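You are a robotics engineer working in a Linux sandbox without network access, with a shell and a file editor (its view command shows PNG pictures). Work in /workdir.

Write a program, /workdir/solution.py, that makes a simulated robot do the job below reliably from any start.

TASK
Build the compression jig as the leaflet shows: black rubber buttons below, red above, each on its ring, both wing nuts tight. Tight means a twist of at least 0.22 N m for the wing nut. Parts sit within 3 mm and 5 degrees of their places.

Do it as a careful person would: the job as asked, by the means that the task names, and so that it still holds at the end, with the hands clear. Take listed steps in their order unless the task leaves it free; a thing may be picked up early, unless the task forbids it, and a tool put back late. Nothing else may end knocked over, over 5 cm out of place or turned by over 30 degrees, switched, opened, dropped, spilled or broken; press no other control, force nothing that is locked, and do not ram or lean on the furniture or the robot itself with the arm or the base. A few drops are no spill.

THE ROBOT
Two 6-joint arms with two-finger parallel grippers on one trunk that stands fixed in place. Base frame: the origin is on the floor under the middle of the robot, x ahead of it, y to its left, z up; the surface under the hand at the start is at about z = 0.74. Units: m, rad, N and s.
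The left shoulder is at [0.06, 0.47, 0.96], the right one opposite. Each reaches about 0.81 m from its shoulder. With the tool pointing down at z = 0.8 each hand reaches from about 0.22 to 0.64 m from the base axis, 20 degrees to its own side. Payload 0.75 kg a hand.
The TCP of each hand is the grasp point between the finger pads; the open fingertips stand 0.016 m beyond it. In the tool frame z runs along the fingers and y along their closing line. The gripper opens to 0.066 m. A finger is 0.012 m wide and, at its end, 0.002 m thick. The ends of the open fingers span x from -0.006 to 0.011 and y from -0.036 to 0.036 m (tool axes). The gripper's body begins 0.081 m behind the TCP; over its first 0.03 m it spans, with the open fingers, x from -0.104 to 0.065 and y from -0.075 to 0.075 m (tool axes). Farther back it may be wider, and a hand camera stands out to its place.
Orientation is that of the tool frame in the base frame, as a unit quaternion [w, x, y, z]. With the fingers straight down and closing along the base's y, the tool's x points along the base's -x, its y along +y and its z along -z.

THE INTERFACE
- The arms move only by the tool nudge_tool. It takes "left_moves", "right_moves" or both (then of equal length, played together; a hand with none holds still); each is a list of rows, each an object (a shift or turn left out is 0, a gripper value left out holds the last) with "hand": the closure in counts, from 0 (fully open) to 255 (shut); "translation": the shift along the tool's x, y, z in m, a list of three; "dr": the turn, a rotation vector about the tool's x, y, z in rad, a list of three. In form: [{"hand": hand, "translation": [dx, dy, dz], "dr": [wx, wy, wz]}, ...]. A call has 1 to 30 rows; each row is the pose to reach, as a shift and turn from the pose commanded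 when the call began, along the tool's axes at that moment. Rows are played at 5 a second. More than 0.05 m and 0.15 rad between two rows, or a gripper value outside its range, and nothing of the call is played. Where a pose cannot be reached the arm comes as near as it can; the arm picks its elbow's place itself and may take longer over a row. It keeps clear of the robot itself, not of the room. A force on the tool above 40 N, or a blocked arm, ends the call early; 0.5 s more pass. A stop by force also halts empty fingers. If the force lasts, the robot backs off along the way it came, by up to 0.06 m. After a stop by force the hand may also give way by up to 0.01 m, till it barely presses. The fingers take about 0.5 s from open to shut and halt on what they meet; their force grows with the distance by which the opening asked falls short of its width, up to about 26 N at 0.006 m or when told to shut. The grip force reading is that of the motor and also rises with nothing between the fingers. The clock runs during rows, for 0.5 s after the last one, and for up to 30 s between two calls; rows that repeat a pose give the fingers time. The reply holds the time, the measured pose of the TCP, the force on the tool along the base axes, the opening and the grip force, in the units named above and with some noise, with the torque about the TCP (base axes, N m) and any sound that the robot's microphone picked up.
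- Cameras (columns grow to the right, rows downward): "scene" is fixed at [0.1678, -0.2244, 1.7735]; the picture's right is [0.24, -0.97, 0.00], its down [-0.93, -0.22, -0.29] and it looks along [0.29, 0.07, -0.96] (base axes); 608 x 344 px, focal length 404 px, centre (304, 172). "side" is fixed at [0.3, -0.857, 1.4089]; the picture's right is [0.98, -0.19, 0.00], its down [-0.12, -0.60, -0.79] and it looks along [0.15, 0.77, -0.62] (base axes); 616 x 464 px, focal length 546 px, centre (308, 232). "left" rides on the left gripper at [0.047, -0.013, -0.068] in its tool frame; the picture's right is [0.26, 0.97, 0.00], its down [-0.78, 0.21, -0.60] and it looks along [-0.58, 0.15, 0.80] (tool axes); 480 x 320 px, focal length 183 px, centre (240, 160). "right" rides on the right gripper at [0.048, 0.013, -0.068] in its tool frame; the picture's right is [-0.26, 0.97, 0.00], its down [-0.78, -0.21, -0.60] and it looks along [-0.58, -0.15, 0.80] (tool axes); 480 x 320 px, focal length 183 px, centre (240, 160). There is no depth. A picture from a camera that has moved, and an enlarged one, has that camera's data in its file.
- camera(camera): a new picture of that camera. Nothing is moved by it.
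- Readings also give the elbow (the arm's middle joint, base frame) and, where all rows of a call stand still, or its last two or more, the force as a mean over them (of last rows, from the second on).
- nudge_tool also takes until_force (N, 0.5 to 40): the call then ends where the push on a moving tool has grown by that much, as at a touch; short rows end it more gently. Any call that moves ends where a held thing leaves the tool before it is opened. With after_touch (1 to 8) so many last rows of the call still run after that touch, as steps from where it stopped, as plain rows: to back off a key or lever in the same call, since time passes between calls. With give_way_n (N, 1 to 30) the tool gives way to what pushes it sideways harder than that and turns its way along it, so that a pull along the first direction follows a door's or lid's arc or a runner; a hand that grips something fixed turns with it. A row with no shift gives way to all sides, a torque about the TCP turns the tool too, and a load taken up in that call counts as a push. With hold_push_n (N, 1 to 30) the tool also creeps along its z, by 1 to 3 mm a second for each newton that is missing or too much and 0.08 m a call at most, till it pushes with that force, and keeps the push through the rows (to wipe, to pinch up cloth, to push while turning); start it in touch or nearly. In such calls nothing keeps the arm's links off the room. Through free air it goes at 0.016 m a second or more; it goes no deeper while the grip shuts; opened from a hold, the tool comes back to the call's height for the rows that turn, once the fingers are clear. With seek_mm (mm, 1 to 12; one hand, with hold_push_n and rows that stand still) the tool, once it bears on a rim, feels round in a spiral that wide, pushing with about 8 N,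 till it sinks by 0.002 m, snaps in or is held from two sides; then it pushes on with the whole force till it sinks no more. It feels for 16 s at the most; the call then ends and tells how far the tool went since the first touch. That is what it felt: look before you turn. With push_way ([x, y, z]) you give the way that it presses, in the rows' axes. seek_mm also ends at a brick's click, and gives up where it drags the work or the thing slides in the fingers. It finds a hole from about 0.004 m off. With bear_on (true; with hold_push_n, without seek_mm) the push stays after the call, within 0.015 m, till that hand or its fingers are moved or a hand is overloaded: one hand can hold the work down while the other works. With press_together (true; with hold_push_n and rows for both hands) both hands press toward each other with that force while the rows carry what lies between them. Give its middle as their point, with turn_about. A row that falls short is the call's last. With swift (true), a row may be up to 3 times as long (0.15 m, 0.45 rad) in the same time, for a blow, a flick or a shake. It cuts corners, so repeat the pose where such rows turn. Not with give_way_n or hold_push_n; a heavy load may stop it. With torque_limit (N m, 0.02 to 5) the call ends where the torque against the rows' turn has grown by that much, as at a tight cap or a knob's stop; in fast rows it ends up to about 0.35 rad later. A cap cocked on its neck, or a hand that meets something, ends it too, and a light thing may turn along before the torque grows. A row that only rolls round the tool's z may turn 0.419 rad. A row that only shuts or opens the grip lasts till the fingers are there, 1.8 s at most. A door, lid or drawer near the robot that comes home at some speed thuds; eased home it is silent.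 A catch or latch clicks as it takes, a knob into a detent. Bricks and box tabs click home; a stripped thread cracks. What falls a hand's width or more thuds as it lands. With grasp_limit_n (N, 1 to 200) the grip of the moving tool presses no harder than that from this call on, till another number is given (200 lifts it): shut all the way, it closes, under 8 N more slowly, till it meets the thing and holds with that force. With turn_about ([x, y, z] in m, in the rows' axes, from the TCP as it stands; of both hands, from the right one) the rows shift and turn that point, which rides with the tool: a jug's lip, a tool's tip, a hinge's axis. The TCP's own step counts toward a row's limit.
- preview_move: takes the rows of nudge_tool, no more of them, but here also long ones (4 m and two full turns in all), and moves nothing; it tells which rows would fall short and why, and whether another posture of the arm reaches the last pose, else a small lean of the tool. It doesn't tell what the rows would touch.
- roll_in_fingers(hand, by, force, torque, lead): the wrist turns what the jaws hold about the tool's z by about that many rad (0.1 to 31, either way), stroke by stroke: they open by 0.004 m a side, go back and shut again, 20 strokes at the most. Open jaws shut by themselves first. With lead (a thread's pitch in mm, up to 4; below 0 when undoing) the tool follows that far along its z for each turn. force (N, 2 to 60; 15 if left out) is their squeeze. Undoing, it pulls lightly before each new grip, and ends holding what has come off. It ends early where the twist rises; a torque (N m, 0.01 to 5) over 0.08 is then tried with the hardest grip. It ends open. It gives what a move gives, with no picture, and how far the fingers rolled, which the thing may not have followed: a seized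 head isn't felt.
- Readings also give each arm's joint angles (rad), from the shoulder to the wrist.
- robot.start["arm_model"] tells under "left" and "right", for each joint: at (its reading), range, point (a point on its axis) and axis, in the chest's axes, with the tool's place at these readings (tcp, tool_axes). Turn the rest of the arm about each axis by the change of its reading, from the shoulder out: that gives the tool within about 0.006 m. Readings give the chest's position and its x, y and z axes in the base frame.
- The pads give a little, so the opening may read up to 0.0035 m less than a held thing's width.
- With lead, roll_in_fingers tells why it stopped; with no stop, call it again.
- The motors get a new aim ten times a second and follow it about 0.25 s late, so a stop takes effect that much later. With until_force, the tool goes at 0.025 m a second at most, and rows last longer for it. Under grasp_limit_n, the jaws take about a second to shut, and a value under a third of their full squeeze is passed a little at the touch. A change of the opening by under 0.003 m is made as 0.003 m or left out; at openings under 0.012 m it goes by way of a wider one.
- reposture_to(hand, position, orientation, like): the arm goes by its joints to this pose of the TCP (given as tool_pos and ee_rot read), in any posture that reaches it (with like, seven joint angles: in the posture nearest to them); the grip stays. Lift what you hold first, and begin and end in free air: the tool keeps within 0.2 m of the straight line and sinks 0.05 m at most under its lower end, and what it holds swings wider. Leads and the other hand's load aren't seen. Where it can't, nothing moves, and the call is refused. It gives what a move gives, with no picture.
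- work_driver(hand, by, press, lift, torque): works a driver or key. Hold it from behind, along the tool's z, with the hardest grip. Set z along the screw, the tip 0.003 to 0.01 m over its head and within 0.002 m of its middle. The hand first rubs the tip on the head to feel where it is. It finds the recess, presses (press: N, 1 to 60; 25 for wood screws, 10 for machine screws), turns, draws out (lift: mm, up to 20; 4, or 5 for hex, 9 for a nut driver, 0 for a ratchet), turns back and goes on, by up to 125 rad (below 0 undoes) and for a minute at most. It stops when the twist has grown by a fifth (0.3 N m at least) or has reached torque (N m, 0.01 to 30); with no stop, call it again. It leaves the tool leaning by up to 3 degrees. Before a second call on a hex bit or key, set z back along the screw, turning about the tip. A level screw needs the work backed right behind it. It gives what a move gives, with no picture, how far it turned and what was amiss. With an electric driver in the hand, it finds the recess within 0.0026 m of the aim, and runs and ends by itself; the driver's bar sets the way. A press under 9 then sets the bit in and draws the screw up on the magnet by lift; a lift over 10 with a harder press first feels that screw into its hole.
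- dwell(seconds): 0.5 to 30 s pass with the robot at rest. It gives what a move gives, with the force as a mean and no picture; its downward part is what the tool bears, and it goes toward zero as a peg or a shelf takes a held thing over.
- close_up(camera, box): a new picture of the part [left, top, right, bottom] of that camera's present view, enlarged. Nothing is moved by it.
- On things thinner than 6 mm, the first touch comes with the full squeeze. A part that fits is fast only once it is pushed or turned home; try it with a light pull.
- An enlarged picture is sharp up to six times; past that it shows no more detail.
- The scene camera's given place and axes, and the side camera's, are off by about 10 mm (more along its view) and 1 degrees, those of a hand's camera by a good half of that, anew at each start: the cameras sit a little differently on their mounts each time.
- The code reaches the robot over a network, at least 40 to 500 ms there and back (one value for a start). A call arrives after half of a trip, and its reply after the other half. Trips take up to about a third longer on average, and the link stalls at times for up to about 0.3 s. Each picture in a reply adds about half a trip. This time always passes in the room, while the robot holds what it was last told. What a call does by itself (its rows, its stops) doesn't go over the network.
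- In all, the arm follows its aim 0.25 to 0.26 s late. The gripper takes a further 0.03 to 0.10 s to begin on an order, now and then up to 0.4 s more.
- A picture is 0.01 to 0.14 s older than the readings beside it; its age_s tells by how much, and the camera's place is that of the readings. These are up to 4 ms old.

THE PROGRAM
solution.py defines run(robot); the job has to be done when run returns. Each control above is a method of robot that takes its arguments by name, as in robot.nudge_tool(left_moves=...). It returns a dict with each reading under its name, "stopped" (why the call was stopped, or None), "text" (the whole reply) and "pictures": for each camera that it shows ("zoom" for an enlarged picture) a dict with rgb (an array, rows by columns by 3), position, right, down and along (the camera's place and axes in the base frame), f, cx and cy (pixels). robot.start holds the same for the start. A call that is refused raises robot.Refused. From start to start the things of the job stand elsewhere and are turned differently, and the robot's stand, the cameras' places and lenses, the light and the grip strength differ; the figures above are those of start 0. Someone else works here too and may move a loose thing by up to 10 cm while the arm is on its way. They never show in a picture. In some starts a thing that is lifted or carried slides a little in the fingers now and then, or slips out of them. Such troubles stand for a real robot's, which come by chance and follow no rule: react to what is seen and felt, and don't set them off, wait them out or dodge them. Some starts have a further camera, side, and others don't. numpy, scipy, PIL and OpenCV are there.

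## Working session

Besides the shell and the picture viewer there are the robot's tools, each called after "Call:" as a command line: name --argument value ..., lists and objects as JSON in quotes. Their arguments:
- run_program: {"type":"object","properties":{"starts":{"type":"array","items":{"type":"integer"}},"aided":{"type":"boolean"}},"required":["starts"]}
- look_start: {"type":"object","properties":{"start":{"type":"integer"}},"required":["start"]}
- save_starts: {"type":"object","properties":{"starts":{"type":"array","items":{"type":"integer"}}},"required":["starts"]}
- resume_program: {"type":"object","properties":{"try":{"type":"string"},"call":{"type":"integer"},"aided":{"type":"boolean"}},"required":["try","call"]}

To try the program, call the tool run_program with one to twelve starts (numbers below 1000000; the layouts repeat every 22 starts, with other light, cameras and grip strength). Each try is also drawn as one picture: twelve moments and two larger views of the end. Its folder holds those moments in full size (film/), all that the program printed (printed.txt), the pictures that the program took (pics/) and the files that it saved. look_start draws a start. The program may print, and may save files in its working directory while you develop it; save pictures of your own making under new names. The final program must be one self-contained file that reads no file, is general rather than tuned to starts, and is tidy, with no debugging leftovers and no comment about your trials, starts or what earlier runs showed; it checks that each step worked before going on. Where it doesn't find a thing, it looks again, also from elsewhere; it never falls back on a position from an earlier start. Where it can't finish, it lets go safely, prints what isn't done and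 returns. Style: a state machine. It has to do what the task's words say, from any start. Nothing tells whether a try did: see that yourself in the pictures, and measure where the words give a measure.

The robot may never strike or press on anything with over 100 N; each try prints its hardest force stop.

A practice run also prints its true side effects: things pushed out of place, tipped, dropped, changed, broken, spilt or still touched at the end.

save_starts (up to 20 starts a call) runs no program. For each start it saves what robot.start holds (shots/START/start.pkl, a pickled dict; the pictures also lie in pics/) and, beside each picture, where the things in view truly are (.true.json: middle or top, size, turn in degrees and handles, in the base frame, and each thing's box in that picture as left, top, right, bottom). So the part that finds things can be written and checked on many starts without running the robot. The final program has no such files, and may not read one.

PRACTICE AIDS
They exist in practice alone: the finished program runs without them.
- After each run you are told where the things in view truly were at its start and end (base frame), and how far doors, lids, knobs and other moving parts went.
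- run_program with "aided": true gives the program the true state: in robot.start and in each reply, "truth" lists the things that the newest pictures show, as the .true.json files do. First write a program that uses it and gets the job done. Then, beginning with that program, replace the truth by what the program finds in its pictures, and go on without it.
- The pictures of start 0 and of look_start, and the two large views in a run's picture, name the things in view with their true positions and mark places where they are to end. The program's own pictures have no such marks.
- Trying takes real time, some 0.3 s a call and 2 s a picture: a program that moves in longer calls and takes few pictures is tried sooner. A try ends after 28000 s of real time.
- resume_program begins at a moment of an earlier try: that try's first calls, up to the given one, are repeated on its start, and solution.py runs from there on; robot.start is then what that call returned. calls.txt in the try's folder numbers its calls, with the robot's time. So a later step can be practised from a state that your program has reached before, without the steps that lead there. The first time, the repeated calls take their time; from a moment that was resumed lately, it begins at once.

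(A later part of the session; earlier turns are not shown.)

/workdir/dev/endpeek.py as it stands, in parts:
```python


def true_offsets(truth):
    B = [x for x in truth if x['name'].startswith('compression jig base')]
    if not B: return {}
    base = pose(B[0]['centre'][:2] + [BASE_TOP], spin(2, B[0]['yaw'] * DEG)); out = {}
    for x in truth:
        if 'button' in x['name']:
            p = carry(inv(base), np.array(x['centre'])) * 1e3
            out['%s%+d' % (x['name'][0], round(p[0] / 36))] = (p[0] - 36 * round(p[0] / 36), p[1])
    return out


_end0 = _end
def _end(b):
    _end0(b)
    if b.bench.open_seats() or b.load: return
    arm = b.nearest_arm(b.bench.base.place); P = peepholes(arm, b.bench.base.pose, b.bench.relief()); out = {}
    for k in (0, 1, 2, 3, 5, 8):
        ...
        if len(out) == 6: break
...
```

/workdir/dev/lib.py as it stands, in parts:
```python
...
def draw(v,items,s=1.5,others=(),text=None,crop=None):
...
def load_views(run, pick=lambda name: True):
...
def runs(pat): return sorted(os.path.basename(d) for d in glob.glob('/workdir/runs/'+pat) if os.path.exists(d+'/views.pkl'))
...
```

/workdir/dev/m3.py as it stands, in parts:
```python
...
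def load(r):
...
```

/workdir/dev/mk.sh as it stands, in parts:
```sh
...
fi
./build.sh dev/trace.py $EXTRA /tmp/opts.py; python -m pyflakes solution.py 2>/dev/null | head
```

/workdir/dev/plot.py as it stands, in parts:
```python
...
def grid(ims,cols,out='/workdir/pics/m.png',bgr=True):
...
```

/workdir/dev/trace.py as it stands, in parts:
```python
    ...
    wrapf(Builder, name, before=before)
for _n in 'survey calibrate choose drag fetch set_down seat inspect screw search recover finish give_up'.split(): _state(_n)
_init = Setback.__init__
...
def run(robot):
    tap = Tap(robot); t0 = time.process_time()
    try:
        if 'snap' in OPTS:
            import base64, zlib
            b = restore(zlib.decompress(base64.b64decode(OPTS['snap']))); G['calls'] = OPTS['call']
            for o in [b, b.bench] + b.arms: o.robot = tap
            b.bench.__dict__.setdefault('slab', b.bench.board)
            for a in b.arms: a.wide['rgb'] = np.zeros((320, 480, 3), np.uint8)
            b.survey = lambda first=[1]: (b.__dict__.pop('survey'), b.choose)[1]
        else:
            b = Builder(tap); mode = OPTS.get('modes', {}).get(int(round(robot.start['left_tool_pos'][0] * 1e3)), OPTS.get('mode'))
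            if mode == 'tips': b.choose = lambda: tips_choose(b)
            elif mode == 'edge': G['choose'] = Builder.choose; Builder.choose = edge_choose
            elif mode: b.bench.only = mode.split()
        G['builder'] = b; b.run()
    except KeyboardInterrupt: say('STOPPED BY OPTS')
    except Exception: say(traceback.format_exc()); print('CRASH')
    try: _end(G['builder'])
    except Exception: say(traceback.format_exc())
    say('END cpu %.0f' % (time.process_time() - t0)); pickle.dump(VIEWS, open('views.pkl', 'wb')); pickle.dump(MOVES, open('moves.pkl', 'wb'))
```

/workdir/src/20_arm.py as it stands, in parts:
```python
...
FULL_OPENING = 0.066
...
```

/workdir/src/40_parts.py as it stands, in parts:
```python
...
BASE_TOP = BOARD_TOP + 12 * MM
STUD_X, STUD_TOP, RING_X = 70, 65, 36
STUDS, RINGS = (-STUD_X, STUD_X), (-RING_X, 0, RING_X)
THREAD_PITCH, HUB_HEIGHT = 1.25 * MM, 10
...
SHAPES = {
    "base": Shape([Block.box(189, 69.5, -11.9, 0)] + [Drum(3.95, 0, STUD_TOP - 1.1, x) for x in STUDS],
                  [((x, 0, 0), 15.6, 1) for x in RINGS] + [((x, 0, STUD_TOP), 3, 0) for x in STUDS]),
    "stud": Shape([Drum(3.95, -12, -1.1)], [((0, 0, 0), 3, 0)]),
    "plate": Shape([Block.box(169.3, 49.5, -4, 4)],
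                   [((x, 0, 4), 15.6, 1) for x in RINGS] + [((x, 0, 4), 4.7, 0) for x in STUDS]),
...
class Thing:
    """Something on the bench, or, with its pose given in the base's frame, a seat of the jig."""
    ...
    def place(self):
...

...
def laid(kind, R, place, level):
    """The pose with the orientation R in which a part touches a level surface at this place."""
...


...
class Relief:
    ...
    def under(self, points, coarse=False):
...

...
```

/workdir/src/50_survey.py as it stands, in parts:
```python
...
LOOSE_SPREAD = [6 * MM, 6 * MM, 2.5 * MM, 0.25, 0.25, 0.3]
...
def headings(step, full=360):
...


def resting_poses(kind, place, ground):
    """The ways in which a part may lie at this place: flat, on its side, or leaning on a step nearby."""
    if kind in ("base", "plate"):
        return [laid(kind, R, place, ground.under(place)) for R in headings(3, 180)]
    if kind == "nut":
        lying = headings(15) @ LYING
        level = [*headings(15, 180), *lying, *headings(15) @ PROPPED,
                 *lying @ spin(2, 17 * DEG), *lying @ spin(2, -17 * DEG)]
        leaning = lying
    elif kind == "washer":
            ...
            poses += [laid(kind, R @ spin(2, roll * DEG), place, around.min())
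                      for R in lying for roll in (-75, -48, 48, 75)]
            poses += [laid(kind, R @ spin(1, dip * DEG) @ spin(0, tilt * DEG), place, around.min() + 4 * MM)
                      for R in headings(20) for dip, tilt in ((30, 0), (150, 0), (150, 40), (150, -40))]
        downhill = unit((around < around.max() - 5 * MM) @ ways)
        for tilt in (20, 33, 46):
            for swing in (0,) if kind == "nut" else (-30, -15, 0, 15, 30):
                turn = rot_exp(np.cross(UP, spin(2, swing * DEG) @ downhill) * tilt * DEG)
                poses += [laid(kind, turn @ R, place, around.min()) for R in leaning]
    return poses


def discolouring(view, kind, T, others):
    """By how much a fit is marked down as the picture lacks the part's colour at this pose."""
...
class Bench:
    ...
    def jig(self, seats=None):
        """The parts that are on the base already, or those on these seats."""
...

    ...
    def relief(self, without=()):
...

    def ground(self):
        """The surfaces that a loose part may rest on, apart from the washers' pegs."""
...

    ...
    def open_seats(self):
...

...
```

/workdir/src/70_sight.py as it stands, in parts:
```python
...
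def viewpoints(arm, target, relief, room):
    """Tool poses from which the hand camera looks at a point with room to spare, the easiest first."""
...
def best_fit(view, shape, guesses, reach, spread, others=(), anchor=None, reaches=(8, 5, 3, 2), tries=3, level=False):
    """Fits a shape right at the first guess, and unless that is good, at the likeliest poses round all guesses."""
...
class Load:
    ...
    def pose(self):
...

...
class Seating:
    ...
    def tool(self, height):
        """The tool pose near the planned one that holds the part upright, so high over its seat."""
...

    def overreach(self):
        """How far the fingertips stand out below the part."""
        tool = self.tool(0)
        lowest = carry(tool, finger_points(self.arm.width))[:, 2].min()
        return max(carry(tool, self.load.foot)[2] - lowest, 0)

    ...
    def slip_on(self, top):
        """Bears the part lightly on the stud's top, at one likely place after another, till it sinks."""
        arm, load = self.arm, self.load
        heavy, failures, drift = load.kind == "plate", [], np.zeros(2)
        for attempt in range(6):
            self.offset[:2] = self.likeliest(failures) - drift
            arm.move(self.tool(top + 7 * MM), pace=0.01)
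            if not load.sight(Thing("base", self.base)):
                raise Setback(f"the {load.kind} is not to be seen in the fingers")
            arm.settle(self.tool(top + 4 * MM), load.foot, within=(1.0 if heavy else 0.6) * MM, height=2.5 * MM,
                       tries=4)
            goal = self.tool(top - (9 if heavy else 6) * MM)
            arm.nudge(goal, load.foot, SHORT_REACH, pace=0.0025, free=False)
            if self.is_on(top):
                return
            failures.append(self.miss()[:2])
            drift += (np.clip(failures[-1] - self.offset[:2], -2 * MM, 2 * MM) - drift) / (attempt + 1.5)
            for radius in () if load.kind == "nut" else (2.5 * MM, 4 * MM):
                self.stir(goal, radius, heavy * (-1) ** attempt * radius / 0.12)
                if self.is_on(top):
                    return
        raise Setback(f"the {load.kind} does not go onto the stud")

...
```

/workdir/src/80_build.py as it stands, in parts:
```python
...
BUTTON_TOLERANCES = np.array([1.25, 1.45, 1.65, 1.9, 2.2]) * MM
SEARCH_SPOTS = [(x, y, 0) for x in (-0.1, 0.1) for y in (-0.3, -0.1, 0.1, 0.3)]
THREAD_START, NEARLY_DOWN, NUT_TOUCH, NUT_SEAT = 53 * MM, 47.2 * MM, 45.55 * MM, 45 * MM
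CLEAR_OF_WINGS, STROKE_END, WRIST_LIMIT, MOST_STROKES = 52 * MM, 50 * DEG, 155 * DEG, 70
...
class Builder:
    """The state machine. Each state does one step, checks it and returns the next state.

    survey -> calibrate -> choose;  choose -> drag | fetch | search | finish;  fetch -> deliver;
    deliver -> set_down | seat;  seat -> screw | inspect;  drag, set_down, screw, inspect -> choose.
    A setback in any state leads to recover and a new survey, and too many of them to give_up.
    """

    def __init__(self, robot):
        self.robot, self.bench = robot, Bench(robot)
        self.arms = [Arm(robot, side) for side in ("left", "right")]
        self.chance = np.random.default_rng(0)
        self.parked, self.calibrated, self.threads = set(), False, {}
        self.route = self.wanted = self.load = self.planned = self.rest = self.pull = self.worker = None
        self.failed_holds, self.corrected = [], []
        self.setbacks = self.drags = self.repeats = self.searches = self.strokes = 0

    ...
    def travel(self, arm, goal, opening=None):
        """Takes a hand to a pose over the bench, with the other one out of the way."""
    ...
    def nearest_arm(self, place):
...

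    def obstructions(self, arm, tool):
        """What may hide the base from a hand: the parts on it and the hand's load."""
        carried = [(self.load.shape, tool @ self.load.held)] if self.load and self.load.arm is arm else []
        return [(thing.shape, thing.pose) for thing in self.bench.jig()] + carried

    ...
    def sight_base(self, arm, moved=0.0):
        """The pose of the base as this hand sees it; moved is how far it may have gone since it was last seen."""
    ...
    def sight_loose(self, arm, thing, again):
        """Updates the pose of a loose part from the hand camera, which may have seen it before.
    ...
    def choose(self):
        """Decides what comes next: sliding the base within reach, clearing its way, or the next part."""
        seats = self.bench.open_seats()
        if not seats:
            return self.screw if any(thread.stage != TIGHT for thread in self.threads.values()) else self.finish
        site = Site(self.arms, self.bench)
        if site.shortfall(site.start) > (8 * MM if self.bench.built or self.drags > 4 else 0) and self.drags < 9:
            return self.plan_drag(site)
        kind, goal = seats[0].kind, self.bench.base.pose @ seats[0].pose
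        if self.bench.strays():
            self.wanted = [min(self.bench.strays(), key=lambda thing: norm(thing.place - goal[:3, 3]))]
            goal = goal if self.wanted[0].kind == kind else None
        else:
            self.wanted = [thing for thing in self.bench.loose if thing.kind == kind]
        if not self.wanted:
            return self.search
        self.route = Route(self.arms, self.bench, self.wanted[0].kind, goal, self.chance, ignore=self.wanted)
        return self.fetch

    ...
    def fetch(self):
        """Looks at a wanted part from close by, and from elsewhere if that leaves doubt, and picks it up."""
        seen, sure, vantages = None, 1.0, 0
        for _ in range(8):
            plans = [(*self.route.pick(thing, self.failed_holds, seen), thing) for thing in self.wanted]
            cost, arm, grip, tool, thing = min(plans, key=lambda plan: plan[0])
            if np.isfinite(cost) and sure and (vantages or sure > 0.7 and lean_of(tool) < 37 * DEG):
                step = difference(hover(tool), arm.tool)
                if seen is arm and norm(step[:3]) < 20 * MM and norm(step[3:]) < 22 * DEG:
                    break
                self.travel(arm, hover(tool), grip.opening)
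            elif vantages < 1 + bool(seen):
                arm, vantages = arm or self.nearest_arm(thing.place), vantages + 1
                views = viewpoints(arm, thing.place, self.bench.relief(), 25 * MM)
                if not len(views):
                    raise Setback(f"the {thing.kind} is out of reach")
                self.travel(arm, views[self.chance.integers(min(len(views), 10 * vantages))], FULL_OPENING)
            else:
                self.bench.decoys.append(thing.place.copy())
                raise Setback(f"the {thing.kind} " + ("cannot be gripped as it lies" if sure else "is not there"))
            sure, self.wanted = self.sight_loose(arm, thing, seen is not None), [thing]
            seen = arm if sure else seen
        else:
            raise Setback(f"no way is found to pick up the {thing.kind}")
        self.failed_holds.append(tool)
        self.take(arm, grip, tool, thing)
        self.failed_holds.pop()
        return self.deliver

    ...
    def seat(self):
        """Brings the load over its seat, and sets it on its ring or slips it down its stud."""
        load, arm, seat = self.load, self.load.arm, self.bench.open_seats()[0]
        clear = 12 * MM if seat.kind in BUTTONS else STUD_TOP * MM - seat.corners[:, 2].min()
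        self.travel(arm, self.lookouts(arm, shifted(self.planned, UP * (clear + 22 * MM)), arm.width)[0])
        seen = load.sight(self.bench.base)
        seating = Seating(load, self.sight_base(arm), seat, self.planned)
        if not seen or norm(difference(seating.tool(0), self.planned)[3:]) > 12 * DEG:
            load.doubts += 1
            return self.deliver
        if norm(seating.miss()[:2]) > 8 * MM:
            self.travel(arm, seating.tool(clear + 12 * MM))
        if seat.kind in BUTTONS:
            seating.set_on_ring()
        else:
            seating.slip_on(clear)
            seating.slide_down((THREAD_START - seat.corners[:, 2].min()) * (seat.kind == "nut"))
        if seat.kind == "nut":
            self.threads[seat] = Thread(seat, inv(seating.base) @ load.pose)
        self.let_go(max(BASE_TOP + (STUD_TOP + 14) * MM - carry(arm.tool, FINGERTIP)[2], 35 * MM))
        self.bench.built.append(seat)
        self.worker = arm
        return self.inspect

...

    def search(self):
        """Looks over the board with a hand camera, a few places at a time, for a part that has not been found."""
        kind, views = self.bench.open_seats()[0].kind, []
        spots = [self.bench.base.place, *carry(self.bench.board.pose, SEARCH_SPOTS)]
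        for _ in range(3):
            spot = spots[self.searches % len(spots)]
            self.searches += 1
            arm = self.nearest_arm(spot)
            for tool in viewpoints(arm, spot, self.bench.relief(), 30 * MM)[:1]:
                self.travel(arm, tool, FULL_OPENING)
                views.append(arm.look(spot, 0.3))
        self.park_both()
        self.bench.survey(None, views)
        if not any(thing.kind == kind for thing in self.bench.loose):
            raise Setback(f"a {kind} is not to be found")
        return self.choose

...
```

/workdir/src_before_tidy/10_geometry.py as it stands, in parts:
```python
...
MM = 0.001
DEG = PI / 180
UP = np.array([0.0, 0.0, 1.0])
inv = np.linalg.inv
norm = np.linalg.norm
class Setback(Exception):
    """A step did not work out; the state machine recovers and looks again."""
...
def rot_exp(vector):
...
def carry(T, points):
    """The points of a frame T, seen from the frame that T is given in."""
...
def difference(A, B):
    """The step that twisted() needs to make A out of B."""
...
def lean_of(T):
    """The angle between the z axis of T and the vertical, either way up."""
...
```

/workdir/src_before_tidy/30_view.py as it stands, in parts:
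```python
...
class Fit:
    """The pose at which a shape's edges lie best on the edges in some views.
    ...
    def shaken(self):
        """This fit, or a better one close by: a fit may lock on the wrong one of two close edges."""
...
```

```bash
cd /workdir; cat > dev/t_seatnut.py <<'E'
exec(open('/workdir/dev/lib.py').read())
import time
ims=[]
for run in runs('048_*')+runs('04[0-7]_*'):
    for r in load_views(run, lambda n:n=='seated_nut'):
        base=r.base; p=carry(inv(base),r.T[:3,3]); seat=pose([np.sign(p[0])*.07,0,.063])
        t=time.time()
        guesses=[base@pose(UP*rise*MM)@seat@pose(R=R) for rise in (0,5,10) for R in headings(12,180)]
        fit=best_fit(r.view,SHAPES['nut'],guesses,2*MM,[4*MM,4*MM,1.5*MM,DEG,DEG,.2],r.others,level=True,tries=5)
        print(run,r.call,'old',p*1e3,'new',carry(inv(base),fit.pose[:3,3])*1e3,'trust %.2f'%fit.trust,'%.1fs'%(time.time()-t))
        if '236' in run or fit.trust<.65: ims.append(draw(r.view,[(SHAPES['nut'],fit.pose)],1,r.others,run+' %d'%r.call))
cv2.imwrite('pics/m.png',grid(ims[:12],3)[...,::-1])
E
python dev/t_seatnut.py; grep -h "seated nut" runs/048_*/trace.txt | cut -c1-100
```

```text
048_start220 683 old [-70.44  -0.16  64.06] new [-70.69  -0.14  64.95] trust 0.82 0.1s
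048_start220 740 old [69.14  0.2  62.81] new [68.99  0.27 62.98] trust 0.85 0.2s
048_start223 565 old [-70.28  -0.03  63.55] new [-70.27  -0.17  64.05] trust 0.86 0.1s
048_start223 623 old [69.89 -0.5  63.42] new [69.9  -0.57 63.62] trust 0.90 0.2s
048_start226 616 old [-69.29   0.85  63.2 ] new [-69.29   0.9   63.27] trust 0.88 0.2s
048_start226 677 old [70.85  0.16 63.28] new [70.91  0.25 63.54] trust 0.87 0.2s
048_start227 619 old [-69.64   1.11  62.77] new [-69.95   0.97  63.2 ] trust 0.81 0.1s
048_start227 681 old [69.83  0.12 62.31] new [69.89  0.2  62.21] trust 0.88 0.3s
048_start229 578 old [-70.71  -0.5   64.19] new [-70.78  -0.56  64.33] trust 0.90 0.1s
048_start229 625 old [69.96  0.08 63.27] new [68.73 -0.86 64.95] trust 0.90 0.2s
048_start232 736 old [-69.58  -0.12  62.49] new [-69.95   0.21  63.65] trust 0.88 0.1s
048_start232 838 old [68.73  0.03 62.17] new [68.89  0.19 61.95] trust 0.82 0.2s
048_start233 616 old [-70.14  -0.01  63.2 ] new [-70.12   0.02  63.23] trust 0.88 0.2s
048_start233 726 old [70.98  0.33 62.12] new [70.84  0.32 62.25] trust 0.81 0.3s
048_start234 728 old [-69.82   0.34  63.85] new [-69.81   0.57  64.27] trust 0.83 0.3s
048_start234 801 old [69.9  -0.33 64.56] new [69.93 -0.32 64.62] trust 0.82 0.2s
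048_start235 720 old [-71.26  -1.3   64.66] new [-70.93  -1.04  64.28] trust 0.84 0.3s
048_start235 832 old [69.42 -0.   63.52] new [69.31 -0.06 63.68] trust 0.85 0.2s
048_start236 613 old [-69.84   0.76  63.47] new [-70.03   0.93  63.86] trust 0.88 0.2s
048_start236 674 old [69.84 -0.26 64.9 ] new [69.13 -0.76 72.79] trust 0.54 0.4s
048_start236 677 old [74.41  8.43 65.03] new [72.71  5.86 65.1 ] trust 0.52 0.4s
048_start236 680 old [72.13  8.42 65.39] new [71.19  6.19 64.54] trust 0.51 0.4s
048_start237 551 old [-70.38   0.67  63.48] new [-70.71   1.3   64.63] trust 0.83 0.1s
048_start237 648 old [70.29  0.05 63.63] new [70.29  0.04 63.6 ] trust 0.87 0.3s
048_start241 658 old [-69.3    0.36  64.45] new [-68.2    1.25  65.78] trust 0.86 0.1s
048_start241 730 old [70.21  0.14 63.01] new [70.03  1.13 64.52] trust 0.85 0.2s
1122 #683    seated nut trust0.82 off[-0.4 -0.1  0.6] err[-7.3 -1.2  1.3] tilt1/0
1216 #740    seated nut trust0.86 off[-0.9  0.2  0.5] notruth
 878 #565    seated nut trust0.86 off[-0.3 -0.   0.2] err[-1.6 -2.9  0.9] tilt1/0
 970 #623    seated nut trust0.89 off[-0.1 -0.5  1.4] notruth
 970 #616    seated nut trust0.88 off[0.7 0.8 0.6] notruth
1066 #677    seated nut trust0.87 off[ 0.8  0.2 -0.5] err[-3.8 -1.8  1.3] tilt1/0
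 988 #619    seated nut trust0.83 off[0.2 1.  0.5] err[1.  2.2 0.9] tilt0/0
1086 #681    seated nut trust0.89 off[-0.2  0.1 -0.2] notruth
1003 #578    seated nut trust0.88 off[-0.7 -0.5  0.2] notruth
1085 #625    seated nut trust0.88 off[-0.   0.1  0. ] err[-2.5  2.8  0.8] tilt1/0
1289 #736    seated nut trust0.87 off[ 0.4 -0.1 -0.3] notruth
1477 #838    seated nut trust0.83 off[-1.4 -0.1  0.3] err[0.3 4.  0.9] tilt1/0
 952 #616    seated nut trust0.90 off[-0.1 -0.   0.6] notruth
1137 #726    seated nut trust0.82 off[ 1.   0.3 -0.7] err[ 1.1 -4.3  0.5] tilt1/0
1242 #728    seated nut trust0.82 off[0.2 0.3 0.7] err[-0.4 -3.   2.8] tilt2/0
1371 #801    seated nut trust0.81 off[-0.1 -0.1 -0.3] notruth
1225 #720    seated nut trust0.84 off[-1.3 -1.3 -0.9] err[ 3.6 -0.3  2.5] tilt3/0
1439 #832    seated nut trust0.87 off[-0.6 -0.   0.5] notruth
1034 #613    seated nut trust0.86 off[ 0.2  0.7 -0.2] err[-0.8 -3.5  1.3] tilt2/0
1146 #674    seated nut trust0.54 [346.3  14.1 828.9] notruth
1149 #677    seated nut trust0.54 [335.7  15.4 828.8] notruth
1153 #680    seated nut trust0.50 [337.5  14.2 829.1] notruth
 864 #551    seated nut trust0.84 off[-0.4  0.7  0.3] err[-1.   3.9  3. ] tilt2/0
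1051 #648    seated nut trust0.87 off[0.3 0.  0.5] notruth
1035 #658    seated nut trust0.87 off[0.4 0.1 1.2] err[-2.3 -4.   1.5] tilt1/0
1160 #730    seated nut trust0.85 off[0.2 0.1 1.8] notruthTraceback (most recent call last):
  File "/workdir/dev/t_seatnut.py", line 12, in <module>
    cv2.imwrite('pics/m.png',grid(ims[:12],3)[...,::-1])
                             ~~~~~~~~~~~~~~~~^^^^^^^^^^
TypeError: 'NoneType' object is not subscriptable
```

```bash
cd /workdir; grep -n "def grid" -A8 dev/plot.py; cat > dev/t_seatnut2.py <<'E'
exec(open('/workdir/dev/lib.py').read())
ims=[]
for r in load_views('048_start236', lambda n:n=='seated_nut')[1:]:
    base=r.base; seat=pose([.07,0,.063])
    guesses=[base@pose(UP*rise*MM)@seat@pose(R=R) for rise in (6,10,14) for R in headings(12,180)]
    for reach,spread in ((2,[4*MM,4*MM,1.5*MM,DEG,DEG,.2]),(5,[4*MM,4*MM,2.5*MM,.2,.2,.2])):
        fit=best_fit(r.view,SHAPES['nut'],guesses,reach*MM,spread,r.others,level=True,tries=5)
        print(r.call,'new',carry(inv(base),fit.pose[:3,3])*1e3,'trust %.2f'%fit.trust,lean_of(inv(base)@fit.pose)/DEG)
        ims.append(draw(r.view,[(SHAPES['nut'],fit.pose)],1.3,r.others,' %d'%r.call))
cv2.imwrite('pics/m.png',np.vstack([np.hstack(ims[0::2]),np.hstack(ims[1::2])])[...,::-1])
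E
python dev/t_seatnut2.py
```

```text
13:def grid(ims,cols,out='/workdir/pics/m.png',bgr=True):
14-    h=max(i.shape[0] for i in ims);w=max(i.shape[1] for i in ims);r=(len(ims)+cols-1)//cols
15-    W=np.zeros((r*h,cols*w,3),np.uint8)
16-    for k,i in enumerate(ims): W[k//cols*h:k//cols*h+i.shape[0],k%cols*w:k%cols*w+i.shape[1]]=i
17-    cv2.imwrite(out,W if bgr else W[...,::-1])
674 new [69.13 -0.76 72.79] trust 0.54 0.5828073864171283
674 new [78.84 13.67 67.99] trust 0.52 3.947055361546886
677 new [74.35  6.49 77.76] trust 0.54 1.1472389333910864
677 new [82.44 12.09 68.52] trust 0.48 0.5796481865625381
680 new [71.9   1.31 76.4 ] trust 0.43 1.3874632428608507
680 new [62.15 -9.1  70.85] trust 0.44 6.023437643073841
```

View /workdir/pics/m.png

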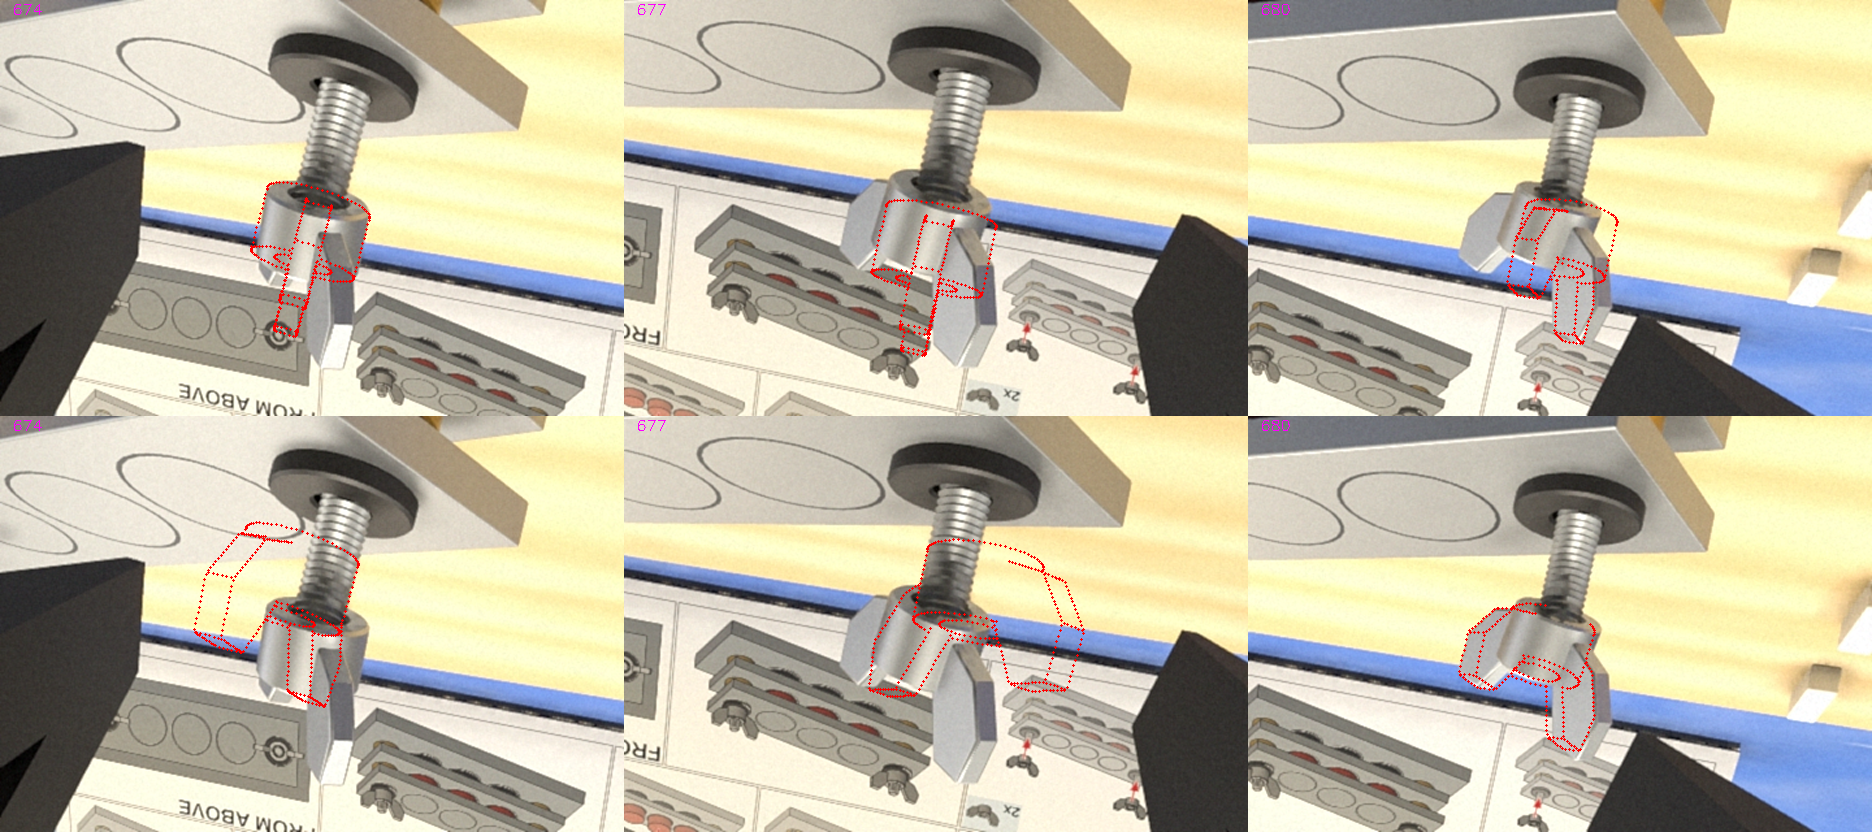

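```bash
cd /workdir; python - <<'E'
import re
def sub(f,a,b):
    s=open(f).read(); assert s.count(a)==1,(f,a,s.count(a)); open(f,'w').write(s.replace(a,b))
sub('src/70_sight.py','''                raise Setback(f"the {load.kind} is not to be seen in the fingers")
''','''                raise Setback(f"the {load.kind} is not to be seen in the fingers")
            if self.swing() > 20 * DEG:
                raise Setback(f"the {load.kind} has swung round in the fingers")
''')
sub('src/70_sight.py','''    def overreach(self):
''','''    def swing(self):
        """How far the tool has to turn from its planned pose to hold the part upright."""
        return norm(difference(self.tool(0), self.planned)[3:])

    def overreach(self):
''')
sub('src/80_build.py','''norm(difference(seating.tool(0), self.planned)[3:]) > 12 * DEG''','''seating.swing() > 12 * DEG''')
sub('src/50_survey.py','''    """The ways in which a part may lie at this place: flat, on its side, or leaning on a step nearby."""''',
'''    """The ways in which a part may lie at this place: flat, on its side, leaning on a step, or cocked on a stud."""''')
sub('src/50_survey.py','''                poses += [laid(kind, turn @ R, place, around.min()) for R in leaning]
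''','''                poses += [laid(kind, turn @ R, place, around.min()) for R in leaning]
    if kind == "nut" and abs(ground.under(place + 7 * MM * ways[::3] * [[[0]], [[1]]]) - STUD_LEVEL).min() < MM:
        poses += [pose([*place[:2], STUD_LEVEL], rot_exp(way * tilt * DEG) @ R) @ pose(UP * (HUB_HEIGHT - 1) * MM)
                  for way in ways[::3] for tilt in (20, 40) for R in headings(20, 180)]
''')
E
cat > dev/t_seatnut3.py <<'E'
exec(open('/workdir/dev/lib.py').read())
import time
ims=[]
for r in load_views('048_start236', lambda n:n=='seated_nut')[1:]:
    base=r.base; top=carry(base,[.07,0,.065]); ways=headings(15)[...,0]
    t=time.time()
    guesses=[pose(top,rot_exp(way*tilt*DEG)@R)@pose(UP*9*MM) for way in ways[::3] for tilt in (20,40) for R in headings(20,180)]
    found=r.view.search(SHAPES['nut'],guesses,14*MM,r.others)
    fits=[Fit([(r.view,SHAPES['nut'],r.others)],T,LOOSE_SPREAD,reaches=(10,6,4,3,2)) for _,T in found[:5]]
    print([round(f.trust,2) for f in fits],time.time()-t)
    fit=max(fits,key=lambda f:f.trust).shaken()
    print(r.call,'new',carry(inv(base),carry(fit.pose,-UP*.01))*1e3,'trust %.2f'%fit.trust,lean_of(inv(base)@fit.pose)/DEG)
    ims.append(draw(r.view,[(SHAPES['nut'],fit.pose)],1.3,r.others,' %d'%r.call))
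cv2.imwrite('pics/m.png',np.hstack(ims)[...,::-1])
E
python dev/t_seatnut3.py
```

```text
[0.43, 0.4, 0.52, 0.44, 0.35] 0.39498329162597656
674 new [ 64.1  -32.42  62.98] trust 0.58 13.282397286549159
[0.53, 0.5, 0.43, 0.49, 0.45] 0.3888523578643799
677 new [69.86 -1.54 64.3 ] trust 0.62 21.503514570784525
[0.54, 0.45, 0.31, 0.48, 0.54] 0.3676793575286865
680 new [72.41  4.16 66.72] trust 0.61 24.244912123002567
```

View /workdir/pics/m.png

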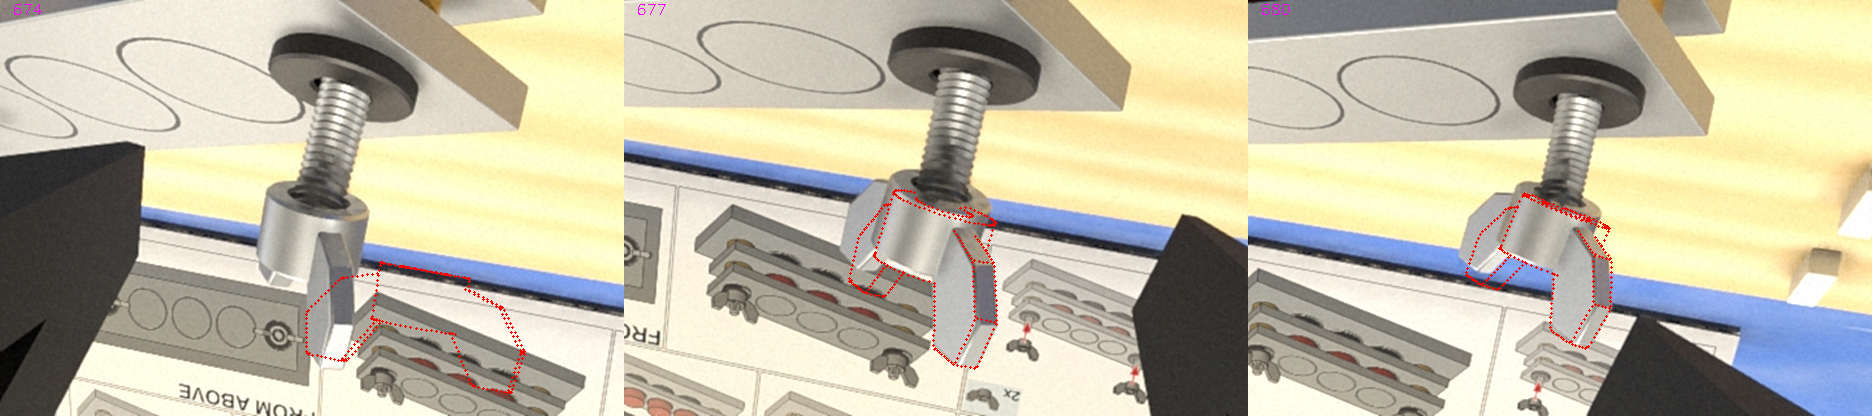

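```bash
cd /workdir; python - <<'E'
def sub(f,a,b):
    s=open(f).read(); assert s.count(a)==1,(f,a,s.count(a)); open(f,'w').write(s.replace(a,b))
sub('src/50_survey.py','''    if kind == "nut" and abs(ground.under(place + 7 * MM * ways[::3] * [[[0]], [[1]]]) - STUD_LEVEL).min() < MM:
        poses += [pose([*place[:2], STUD_LEVEL], rot_exp(way * tilt * DEG) @ R) @ pose(UP * (HUB_HEIGHT - 1) * MM)
                  for way in ways[::3] for tilt in (20, 40) for R in headings(20, 180)]
''','''    if kind == "nut" and near.max() > BASE_TOP + (STUD_TOP - 2) * MM:
        poses += [pose([*place[:2], near.max()], rot_exp(way * tilt * DEG) @ R) @ pose(UP * HUB_HEIGHT * MM)
                  for way in ways[::2] for tilt in (22, 44) for R in headings(20, 180)]
''')
f='src/80_build.py'
sub(f,'''SEARCH_SPOTS = [(x, y, 0) for x in (-0.1, 0.1) for y in (-0.3, -0.1, 0.1, 0.3)]
''','''BOARD_SPOTS = [(x, y, 0) for x in (-0.1, 0.1) for y in (-0.3, -0.1, 0.1, 0.3)]
JIG_SPOTS = np.array([(x, 0, STUD_TOP) for x in STUDS] + [(x, y, 50) for x in range(-78, 79, 26) for y in (-13, 13)]) * MM
''')
sub(f,'''self.setbacks = self.drags = self.repeats = self.searches = self.strokes = 0''','''self.setbacks = self.drags = self.repeats = self.misses = self.searches = self.strokes = 0''')
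sub(f,'''        if not self.wanted:
            return self.search
''','''        if not self.wanted or self.misses > 1:
            return self.search_jig if kind == "nut" else self.search
''')
sub(f,'''                self.bench.decoys.append(thing.place.copy())
''','''                self.bench.decoys.append(thing.place.copy())
                self.misses += not sure
''')
sub(f,'''        self.failed_holds.append(tool)
        self.take''','''        self.misses = 0
        self.failed_holds.append(tool)
        self.take''')
sub(f,'''    def search(self):
        """Looks over the board with a hand camera, a few places at a time, for a part that has not been found."""
        kind, views = self.bench.open_seats()[0].kind, []
        spots = [self.bench.base.place, *carry(self.bench.board.pose, SEARCH_SPOTS)]
''','''    def search_jig(self):
        """Looks from close by for a nut that is cocked on a stud or lies on the jig, whose colour it shares."""
        base, arm, found = self.bench.base, self.nearest_arm(self.bench.base.place), []
        self.look_at(arm, carry(base.pose, UP * 50 * MM), 10)
        self.sight_base(arm)
        seated = [thing.place for thing in self.bench.jig() if thing.kind == "nut"]
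        for spot in carry(base.pose, JIG_SPOTS):
            nut = Thing("nut", pose(spot))
            sure = self.sight_loose(arm, nut, False)
            if sure > 0.62 and all(norm(nut.place - place) > 15 * MM for place in seated):
                found.append((sure, nut))
        if not found:
            return self.search
        self.bench.loose.append(max(found, key=lambda entry: entry[0])[1])
        self.misses = 0
        return self.choose

    def search(self):
        """Looks over the board with a hand camera, a few places at a time, for a part that has not been found."""
        kind, views, self.misses = self.bench.open_seats()[0].kind, [], 0
        spots = [self.bench.base.place, *carry(self.bench.board.pose, BOARD_SPOTS)]
''')
sub(f,'''                views = viewpoints(arm, thing.place, self.bench.relief(), 25 * MM)
                if not len(views):
                    raise Setback(f"the {thing.kind} is out of reach")
                self.travel(arm, views[self.chance.integers(min(len(views), 10 * vantages))], FULL_OPENING)
''','''                self.look_at(arm, thing.place, 10 * vantages)
''')
sub(f,'''    def obstructions(self, arm, tool):
''','''    def look_at(self, arm, place, choice):
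        """Takes a hand to one of the so many easiest poses from which it sees a place."""
        views = viewpoints(arm, place, self.bench.relief(), 25 * MM)[:choice]
        if not len(views):
            raise Setback(f"the {arm.side} hand cannot get a view of the place")
        self.travel(arm, views[self.chance.integers(len(views))], FULL_OPENING)

    def obstructions(self, arm, tool):
''')
sub(f,'''    survey -> calibrate -> choose;  choose -> drag | fetch | search | finish;  fetch -> deliver;
    deliver -> set_down | seat;  seat -> screw | inspect;  drag, set_down, screw, inspect -> choose.
''','''    survey -> calibrate -> choose;  choose -> drag | fetch | search_jig | search | screw | finish;
    fetch -> deliver -> set_down | seat;  seat -> inspect;  set_down -> fetch | choose;  all others -> choose.
''')
s=open('dev/trace.py').read()
s=s.replace("screw search recover","screw search search_jig recover").replace("b.bench.__dict__.setdefault('slab', b.bench.board)","b.bench.__dict__.setdefault('slab', b.bench.board); b.__dict__.setdefault('misses', 0)")
open('dev/trace.py','w').write(s)
E
EXTRA="dev/peep.py dev/endpeek.py" dev/mk.sh "setbacks=8,watch=0" 048_start236 689; awk 'length>120' src/*.py
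```

```text
2714 solution.py
JIG_SPOTS = np.array([(x, 0, STUD_TOP) for x in STUDS] + [(x, y, 50) for x in range(-78, 79, 26) for y in (-13, 13)]) * MM
```

Call:
resume_program --try "048_start236" --call 689 --aided true

```text
start 236: the program ran to its end; ended at 1960 s after 460 calls; force stops 0; side effects: none; picture: runs/049_start236/film.png
truly, at the start (base frame, m): compression jig base middle [0.347, -0.045, 0.79], turned -80.0 degrees; brass spacer middle [0.577, -0.038, 0.757], turned -128.0 degrees; brass spacer middle [0.382, 0.206, 0.757], turned -67.0 degrees; black rubber button middle [0.393, -0.257, 0.758], turned 135.0 degrees; black rubber button middle [0.665, -0.402, 0.753], turned 63.0 degrees; black rubber button middle [0.371, -0.182, 0.758], turned 57.0 degrees; pressure plate middle [0.515, 0.14, 0.766], turned -90.0 degrees; brass spacer middle [0.378, 0.16, 0.757], turned 98.0 degrees; brass spacer middle [0.429, 0.161, 0.757], turned 92.0 degrees; red rubber button middle [0.43, -0.162, 0.758], turned 176.0 degrees; red rubber button middle [0.649, -0.157, 0.758], turned -153.0 degrees; red rubber button middle [0.663, -0.345, 0.753], turned -141.0 degrees; pressure plate middle [0.6, 0.14, 0.766], turned -90.0 degrees; thick washer middle [0.58, -0.25, 0.762], turned -90.0 degrees; thick washer middle [0.58, -0.31, 0.762], turned -90.0 degrees; wing nut middle [0.579, -0.173, 0.76], turned 51.0 degrees
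truly, at the end (base frame, m): compression jig base middle [0.366, -0.049, 0.79], turned -91.0 degrees; brass spacer middle [0.365, -0.119, 0.769], turned -119.0 degrees; brass spacer middle [0.367, 0.021, 0.769], turned -120.0 degrees; black rubber button middle [0.366, -0.085, 0.77], turned -158.0 degrees; black rubber button middle [0.367, -0.013, 0.77], turned 124.0 degrees; black rubber button middle [0.367, -0.049, 0.77], turned 34.0 degrees; pressure plate middle [0.367, -0.049, 0.78], turned -91.0 degrees; brass spacer middle [0.368, 0.021, 0.789], turned 76.0 degrees; brass spacer middle [0.366, -0.119, 0.789], turned 121.0 degrees; red rubber button middle [0.366, -0.085, 0.79], turned -118.0 degrees; red rubber button middle [0.367, -0.049, 0.79], turned -117.0 degrees; red rubber button middle [0.366, -0.013, 0.79], turned -80.0 degrees; pressure plate middle [0.367, -0.049, 0.8], turned -91.0 degrees; thick washer middle [0.368, 0.021, 0.806], turned -121.0 degrees; thick washer middle [0.365, -0.118, 0.806], turned -75.0 degrees; wing nut middle [0.365, -0.119, 0.818], turned -101.0 degrees
setback in fetch: the nut is not there
setback in fetch: the nut is not there
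the jig is built and both wing nuts are tight
```

```bash
cd /workdir; ls runs | tail -3; cut -c1-200 runs/049_start236/trace.txt | head -120; tail -4 runs/049_start236/trace.txt | cut -c1-400
```

```text
048_start237
048_start241
049_start236
   0 #689 CHOOSE nut
   0 #689 FETCH
1170 #691    loose nut trust0.47 [352.  257.  745.4] notruth
1170 #691      sure 0.0
1174 #693    loose nut trust0.43 [339.9 248.1 759.9] notruth
1174 #693      sure 0.0
1174 #693 !! SETBACK the nut is not there
1174 #693 RECOVER
1178 #694 SURVEY
1182 #702    survey 1 [('nut', [643.0, 243.0, 759.0], 66)] base [372.3 -50.2 112.1]
1182 #702 CHOOSE nut
1182 #702 FETCH
1200 #704    loose nut trust0.38 [636.7 258.4 744.3] notruth
1200 #704      sure 0.0
1205 #706    loose nut trust0.38 [626.1 254.8 762.8] notruth
1205 #706      sure 0.0
1205 #706 !! SETBACK the nut is not there
1205 #706 RECOVER
1208 #707 SURVEY
1214 #715    survey 1 [('nut', [639.0, -423.0, 758.0], 61)] base [372.4 -50.2 112.1]
1214 #715 CHOOSE nut
1214 #715 SEARCH_JIG
1233 #718    base base trust0.78 [372.9 -50.1 763.9] err[ 0.9 -1.1] yaw0.2
1233 #719    loose nut trust0.83 [ 398.5 -114.5  829.3] err[-0.5 -1.5  3.3] tilt1/0
1233 #720    loose nut trust0.87 [351.4  13.  833.6] notruth
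1233 #721    loose nut trust0.38 [401.5 -99.8 840.5] err[ 2.5 13.2 14.5] tilt45/0
1233 #721      sure 0.0
1233 #722    loose nut trust0.84 [ 398.6 -115.3  827.7] err[-0.4 -2.3  1.7] tilt2/0
1233 #723    loose nut trust0.45 [396.7 -75.  812.2] notruth
1233 #723      sure 0.0
1233 #724    loose nut trust0.47 [371.7 -90.1 812.5] err[-27.3  22.9 -13.5] tilt87/0
1233 #724      sure 0.0
1233 #725    loose nut trust0.37 [388.4 -78.1 812.6] err[-10.6  34.9 -13.4] tilt89/0
1233 #725      sure 0.0
1233 #726    loose nut trust0.44 [370.6 -88.  814.2] err[-28.4  25.  -11.8] tilt89/0
1233 #726      sure 0.0
1233 #727    loose nut trust0.39 [376.7 -55.  810.2] notruth
1233 #727      sure 0.0
1233 #728    loose nut trust0.43 [374.2 -58.1 816.7] notruth
1233 #728      sure 0.0
1233 #729    loose nut trust0.50 [371.9 -16.5 814.4] notruth
1233 #729      sure 0.0
1233 #730    loose nut trust0.44 [345.5 -25.8 813. ] notruth
1233 #730      sure 0.0
1233 #731    loose nut trust0.47 [372.1 -15.3 811.3] notruth
1233 #731      sure 0.0
1233 #732    loose nut trust0.45 [342.8 -19.9 813.9] notruth
1233 #732      sure 0.0
1233 #733    loose nut trust0.84 [350.9  12.9 834.5] notruth
1233 #734    loose nut trust0.59 [334.    7.7 818. ] notruth
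1233 #734      sure 0.5916570007875279
1233 #734 CHOOSE nut
1233 #734 FETCH
1295 #738    loose nut trust0.84 [351.3  12.7 835.4] notruth
1295 #738    take nut left grip 2 lean20 q [ 1.1  0.8  1.  -0.3  1.5 -1.1]
1302 #740    settled [-0.  -1.   0.8 -0.1  0.5 -0.2]
1306 #742    settled [ 0.4 -0.5 -1.3 -0.4  0.2 -0.2]
1310 #746    shut w10.3 miss [ 2.2 -1.3 -1.2]
1313 #748    held nut trust0.89 H[-3.8  9.8 17.7] pitch27 w10.1 notruth
1313 #748 SET_DOWN
1313 #748     lean24 q [ 0.8  0.9  1.2 -0.5  1.5  0.1]
1318 #750    held nut trust0.91 H[-4.4  9.9 18.7] pitch27 w10.1 notruth
1326 #754 FETCH
1329 #756    loose nut trust0.76 [459.1 226.8 760.9] notruth
1329 #756    take nut left grip 0 lean0 q [0.5 0.7 1.6 0.  0.9 1.1]
1333 #758    settled [ 1.  -0.3 -0.6 -0.3 -0.3 -0.1]
1338 #761    settled [-0.4  0.5 -0.5 -0.2 -0.1  0. ]
1341 #763    shut w15.4 miss [-0.2  0.4  0. ]
1343 #765    held nut trust0.86 H[ 1.1 -0.2  5.3] pitch-0 w15.4 notruth
1343 #765 SEAT
1343 #765     lean0 q [1.  0.8 1.1 0.  1.3 0.7]
1348 #767    held nut trust0.86 H[ 1.  -0.2  5.3] pitch-1 w15.0 notruth
1348 #768    base base trust0.85 [372.5 -50.  764.3] err[ 0.5 -1. ] yaw0.5
1352 #771    held nut trust0.88 H[ 1.2 -0.2  5.1] pitch-1 w15.0 notruth inbase[70.8  0.2 72.4]
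1356 #773    settled [-0.2 -0.3 -1.7 -0.5  0.5 -0.2]
1358 #775    held nut trust0.83 H[ 1.3 -0.3  4.9] pitch-1 w15.0 notruth inbase[69.1 -0.5 58.4]
1363 #778 INSPECT
1365 #780    base base trust0.89 [372.6 -50.2 763.7] err[ 0.6 -1.2] yaw0.5
1365 #781    seated nut trust0.82 off[0.  0.4 1.6] notruth
1365 #781 CHOOSE
1365 #781 SCREW
1378 #784    stack plate trust0.95 turn 0.1 err[-0.1 -1.6] yaw0.6
1378 #785    nut nut trust0.84 foot 51.8 inbase[-70.    1.   63.3] yaw-61 h53.61 err[-0.9 -2.4  1.5] tilt0/0
1381 #787    nut nut trust0.90 foot 53.0 inbase[-69.8   0.7  63.3] yaw-61 h53.61 err[-0.8 -2.1  1.5] tilt0/0
1383 #788    settled [ 0.2 -0.7  0.  -0.1 -0.1 -0.2]
1387 #790    shut w15.2 miss [ -60.1 -343.    66.7]
1390 #792      roll 55 Tz 0.22 q6 49 lag 0.015 w14.3 
1394 #795    nut nut trust0.86 foot 52.5 inbase[-70.7  -0.9  63.1] yaw-94 h53.18 err[ 0.3 -2.3  1.3] tilt0/0
1397 #796    settled [-0.6  0.4 -0.8  0.2 -0.1 -0. ]
1401 #798    shut w15.2 miss [ -55.2 -339.3   65.4]
1406 #800      roll 180 Tz 0.18 q6 27 lag 0.019 w14.3 
1407 #801      roll 23 Tz 0.15 q6 50 lag 0.014 w14.3 
1411 #804    nut nut trust0.87 foot 52.1 inbase[-70.    0.4  62.1] yaw86 h52.24 err[-0.  -2.5  1.5] tilt0/0
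1414 #805    settled [ 0.4 -0.6 -0.7 -0.  -0.4 -0.3]
1418 #807    shut w15.4 miss [ -55.2 -339.4   65.1]
1422 #809      roll 180 Tz 0.14 q6 27 lag 0.017 w14.3 
1423 #810      roll 23 Tz 0.14 q6 50 lag 0.016 w14.3 
1427 #813    nut nut trust0.88 foot 51.5 inbase[-69.8  -0.4  61.7] yaw-94 h51.56 err[ 0.2 -2.2  2. ] tilt0/0
1430 #814    settled [ 0.1 -0.2 -0.5  0.3 -0.4 -0. ]
1434 #816    shut w15.2 miss [ -55.3 -339.6   64.5]
1438 #818      roll 180 Tz 0.09 q6 27 lag 0.018 w14.3 
1439 #819      roll 23 Tz 0.18 q6 50 lag 0.011 w14.3 
1443 #822    nut nut trust0.87 foot 50.8 inbase[-70.2   0.3  60.8] yaw86 h50.88 err[ 0.  -2.5  1.3] tilt0/0
1449 #825    settled [ 0.4  1.  -0.8  0.7 -0.7  0. ]
1453 #827    shut w15.0 miss [ -54.8 -339.5   63.2]
1458 #829      roll 180 Tz 0.19 q6 27 lag 0.015 w14.3 
1459 #830      roll 23 Tz 0.09 q6 50 lag 0.011 w14.3 
1463 #833    nut nut trust0.86 foot 50.1 inbase[-69.6  -0.1  59.9] yaw-94 h50.25 err[-0.  -1.1  1.3] tilt0/0
1466 #834    settled [ 0.3 -0.3 -0.6  0.4 -1.1  0.1]
1470 #836    shut w15.2 miss [ -55.8 -340.    62.2]
1474 #838      roll 180 Tz 0.17 q6 28 lag 0.009 w14.3 
1475 #839      roll 22 Tz 0.2 q6 50 lag 0.017 w14.3 
1479 #842    nut nut trust0.86 foot 49.3 inbase[-70.5   1.4  59.9] yaw87 h49.63 err[-0.1 -2.1  1.9] tilt0/0
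1485 #845    settled [-0.5 -0.1 -0.   0.3  0.2 -0. ]
1489 #847    shut w15.4 miss [ -56.4 -340.    62.9]
1493 #849      roll 180 Tz 0.17 q6 25 lag 0.018 w14.3 
1494 #850      roll 25 Tz 0.19 q6 50 lag 0.015 w14.3 
1498 #853    nut nut trust0.86 foot 49.1 inbase[-69.8   0.1  59.1] yaw-95 h48.96 err[-0.3 -2.   1.4] tilt0/0
1501 #854    settled [ 0.7 -0.4  0.5  0.3 -0.1 -0.1]
1505 #856    shut w15.4 miss [ -56.3 -340.3   63. ]
1938 #1143 FINISH
1944 #1145    FINAL bra[70,0,5] bra[-70,0,5] bla[36,1,6] bla[-36,0,6] bla[0,1,6] pre[0,1,16] bra[-70,1,25] bra[70,1,25] red[36,1,26] red[0,1,26] red[-36,-1,26] pre[0,1,36] thi[-70,1,42] thi[69,0,42] win[70,0,54]
1951 #1147    PEEK 0 b+0[-0.0,1.0] b+1[-0.0,0.6] b-1[-0.0,0.4] r+0[-0.0,1.0] r+1[-0.0,0.6] r-1[0.0,-0.6]
1960 #1149 END cpu 86
```

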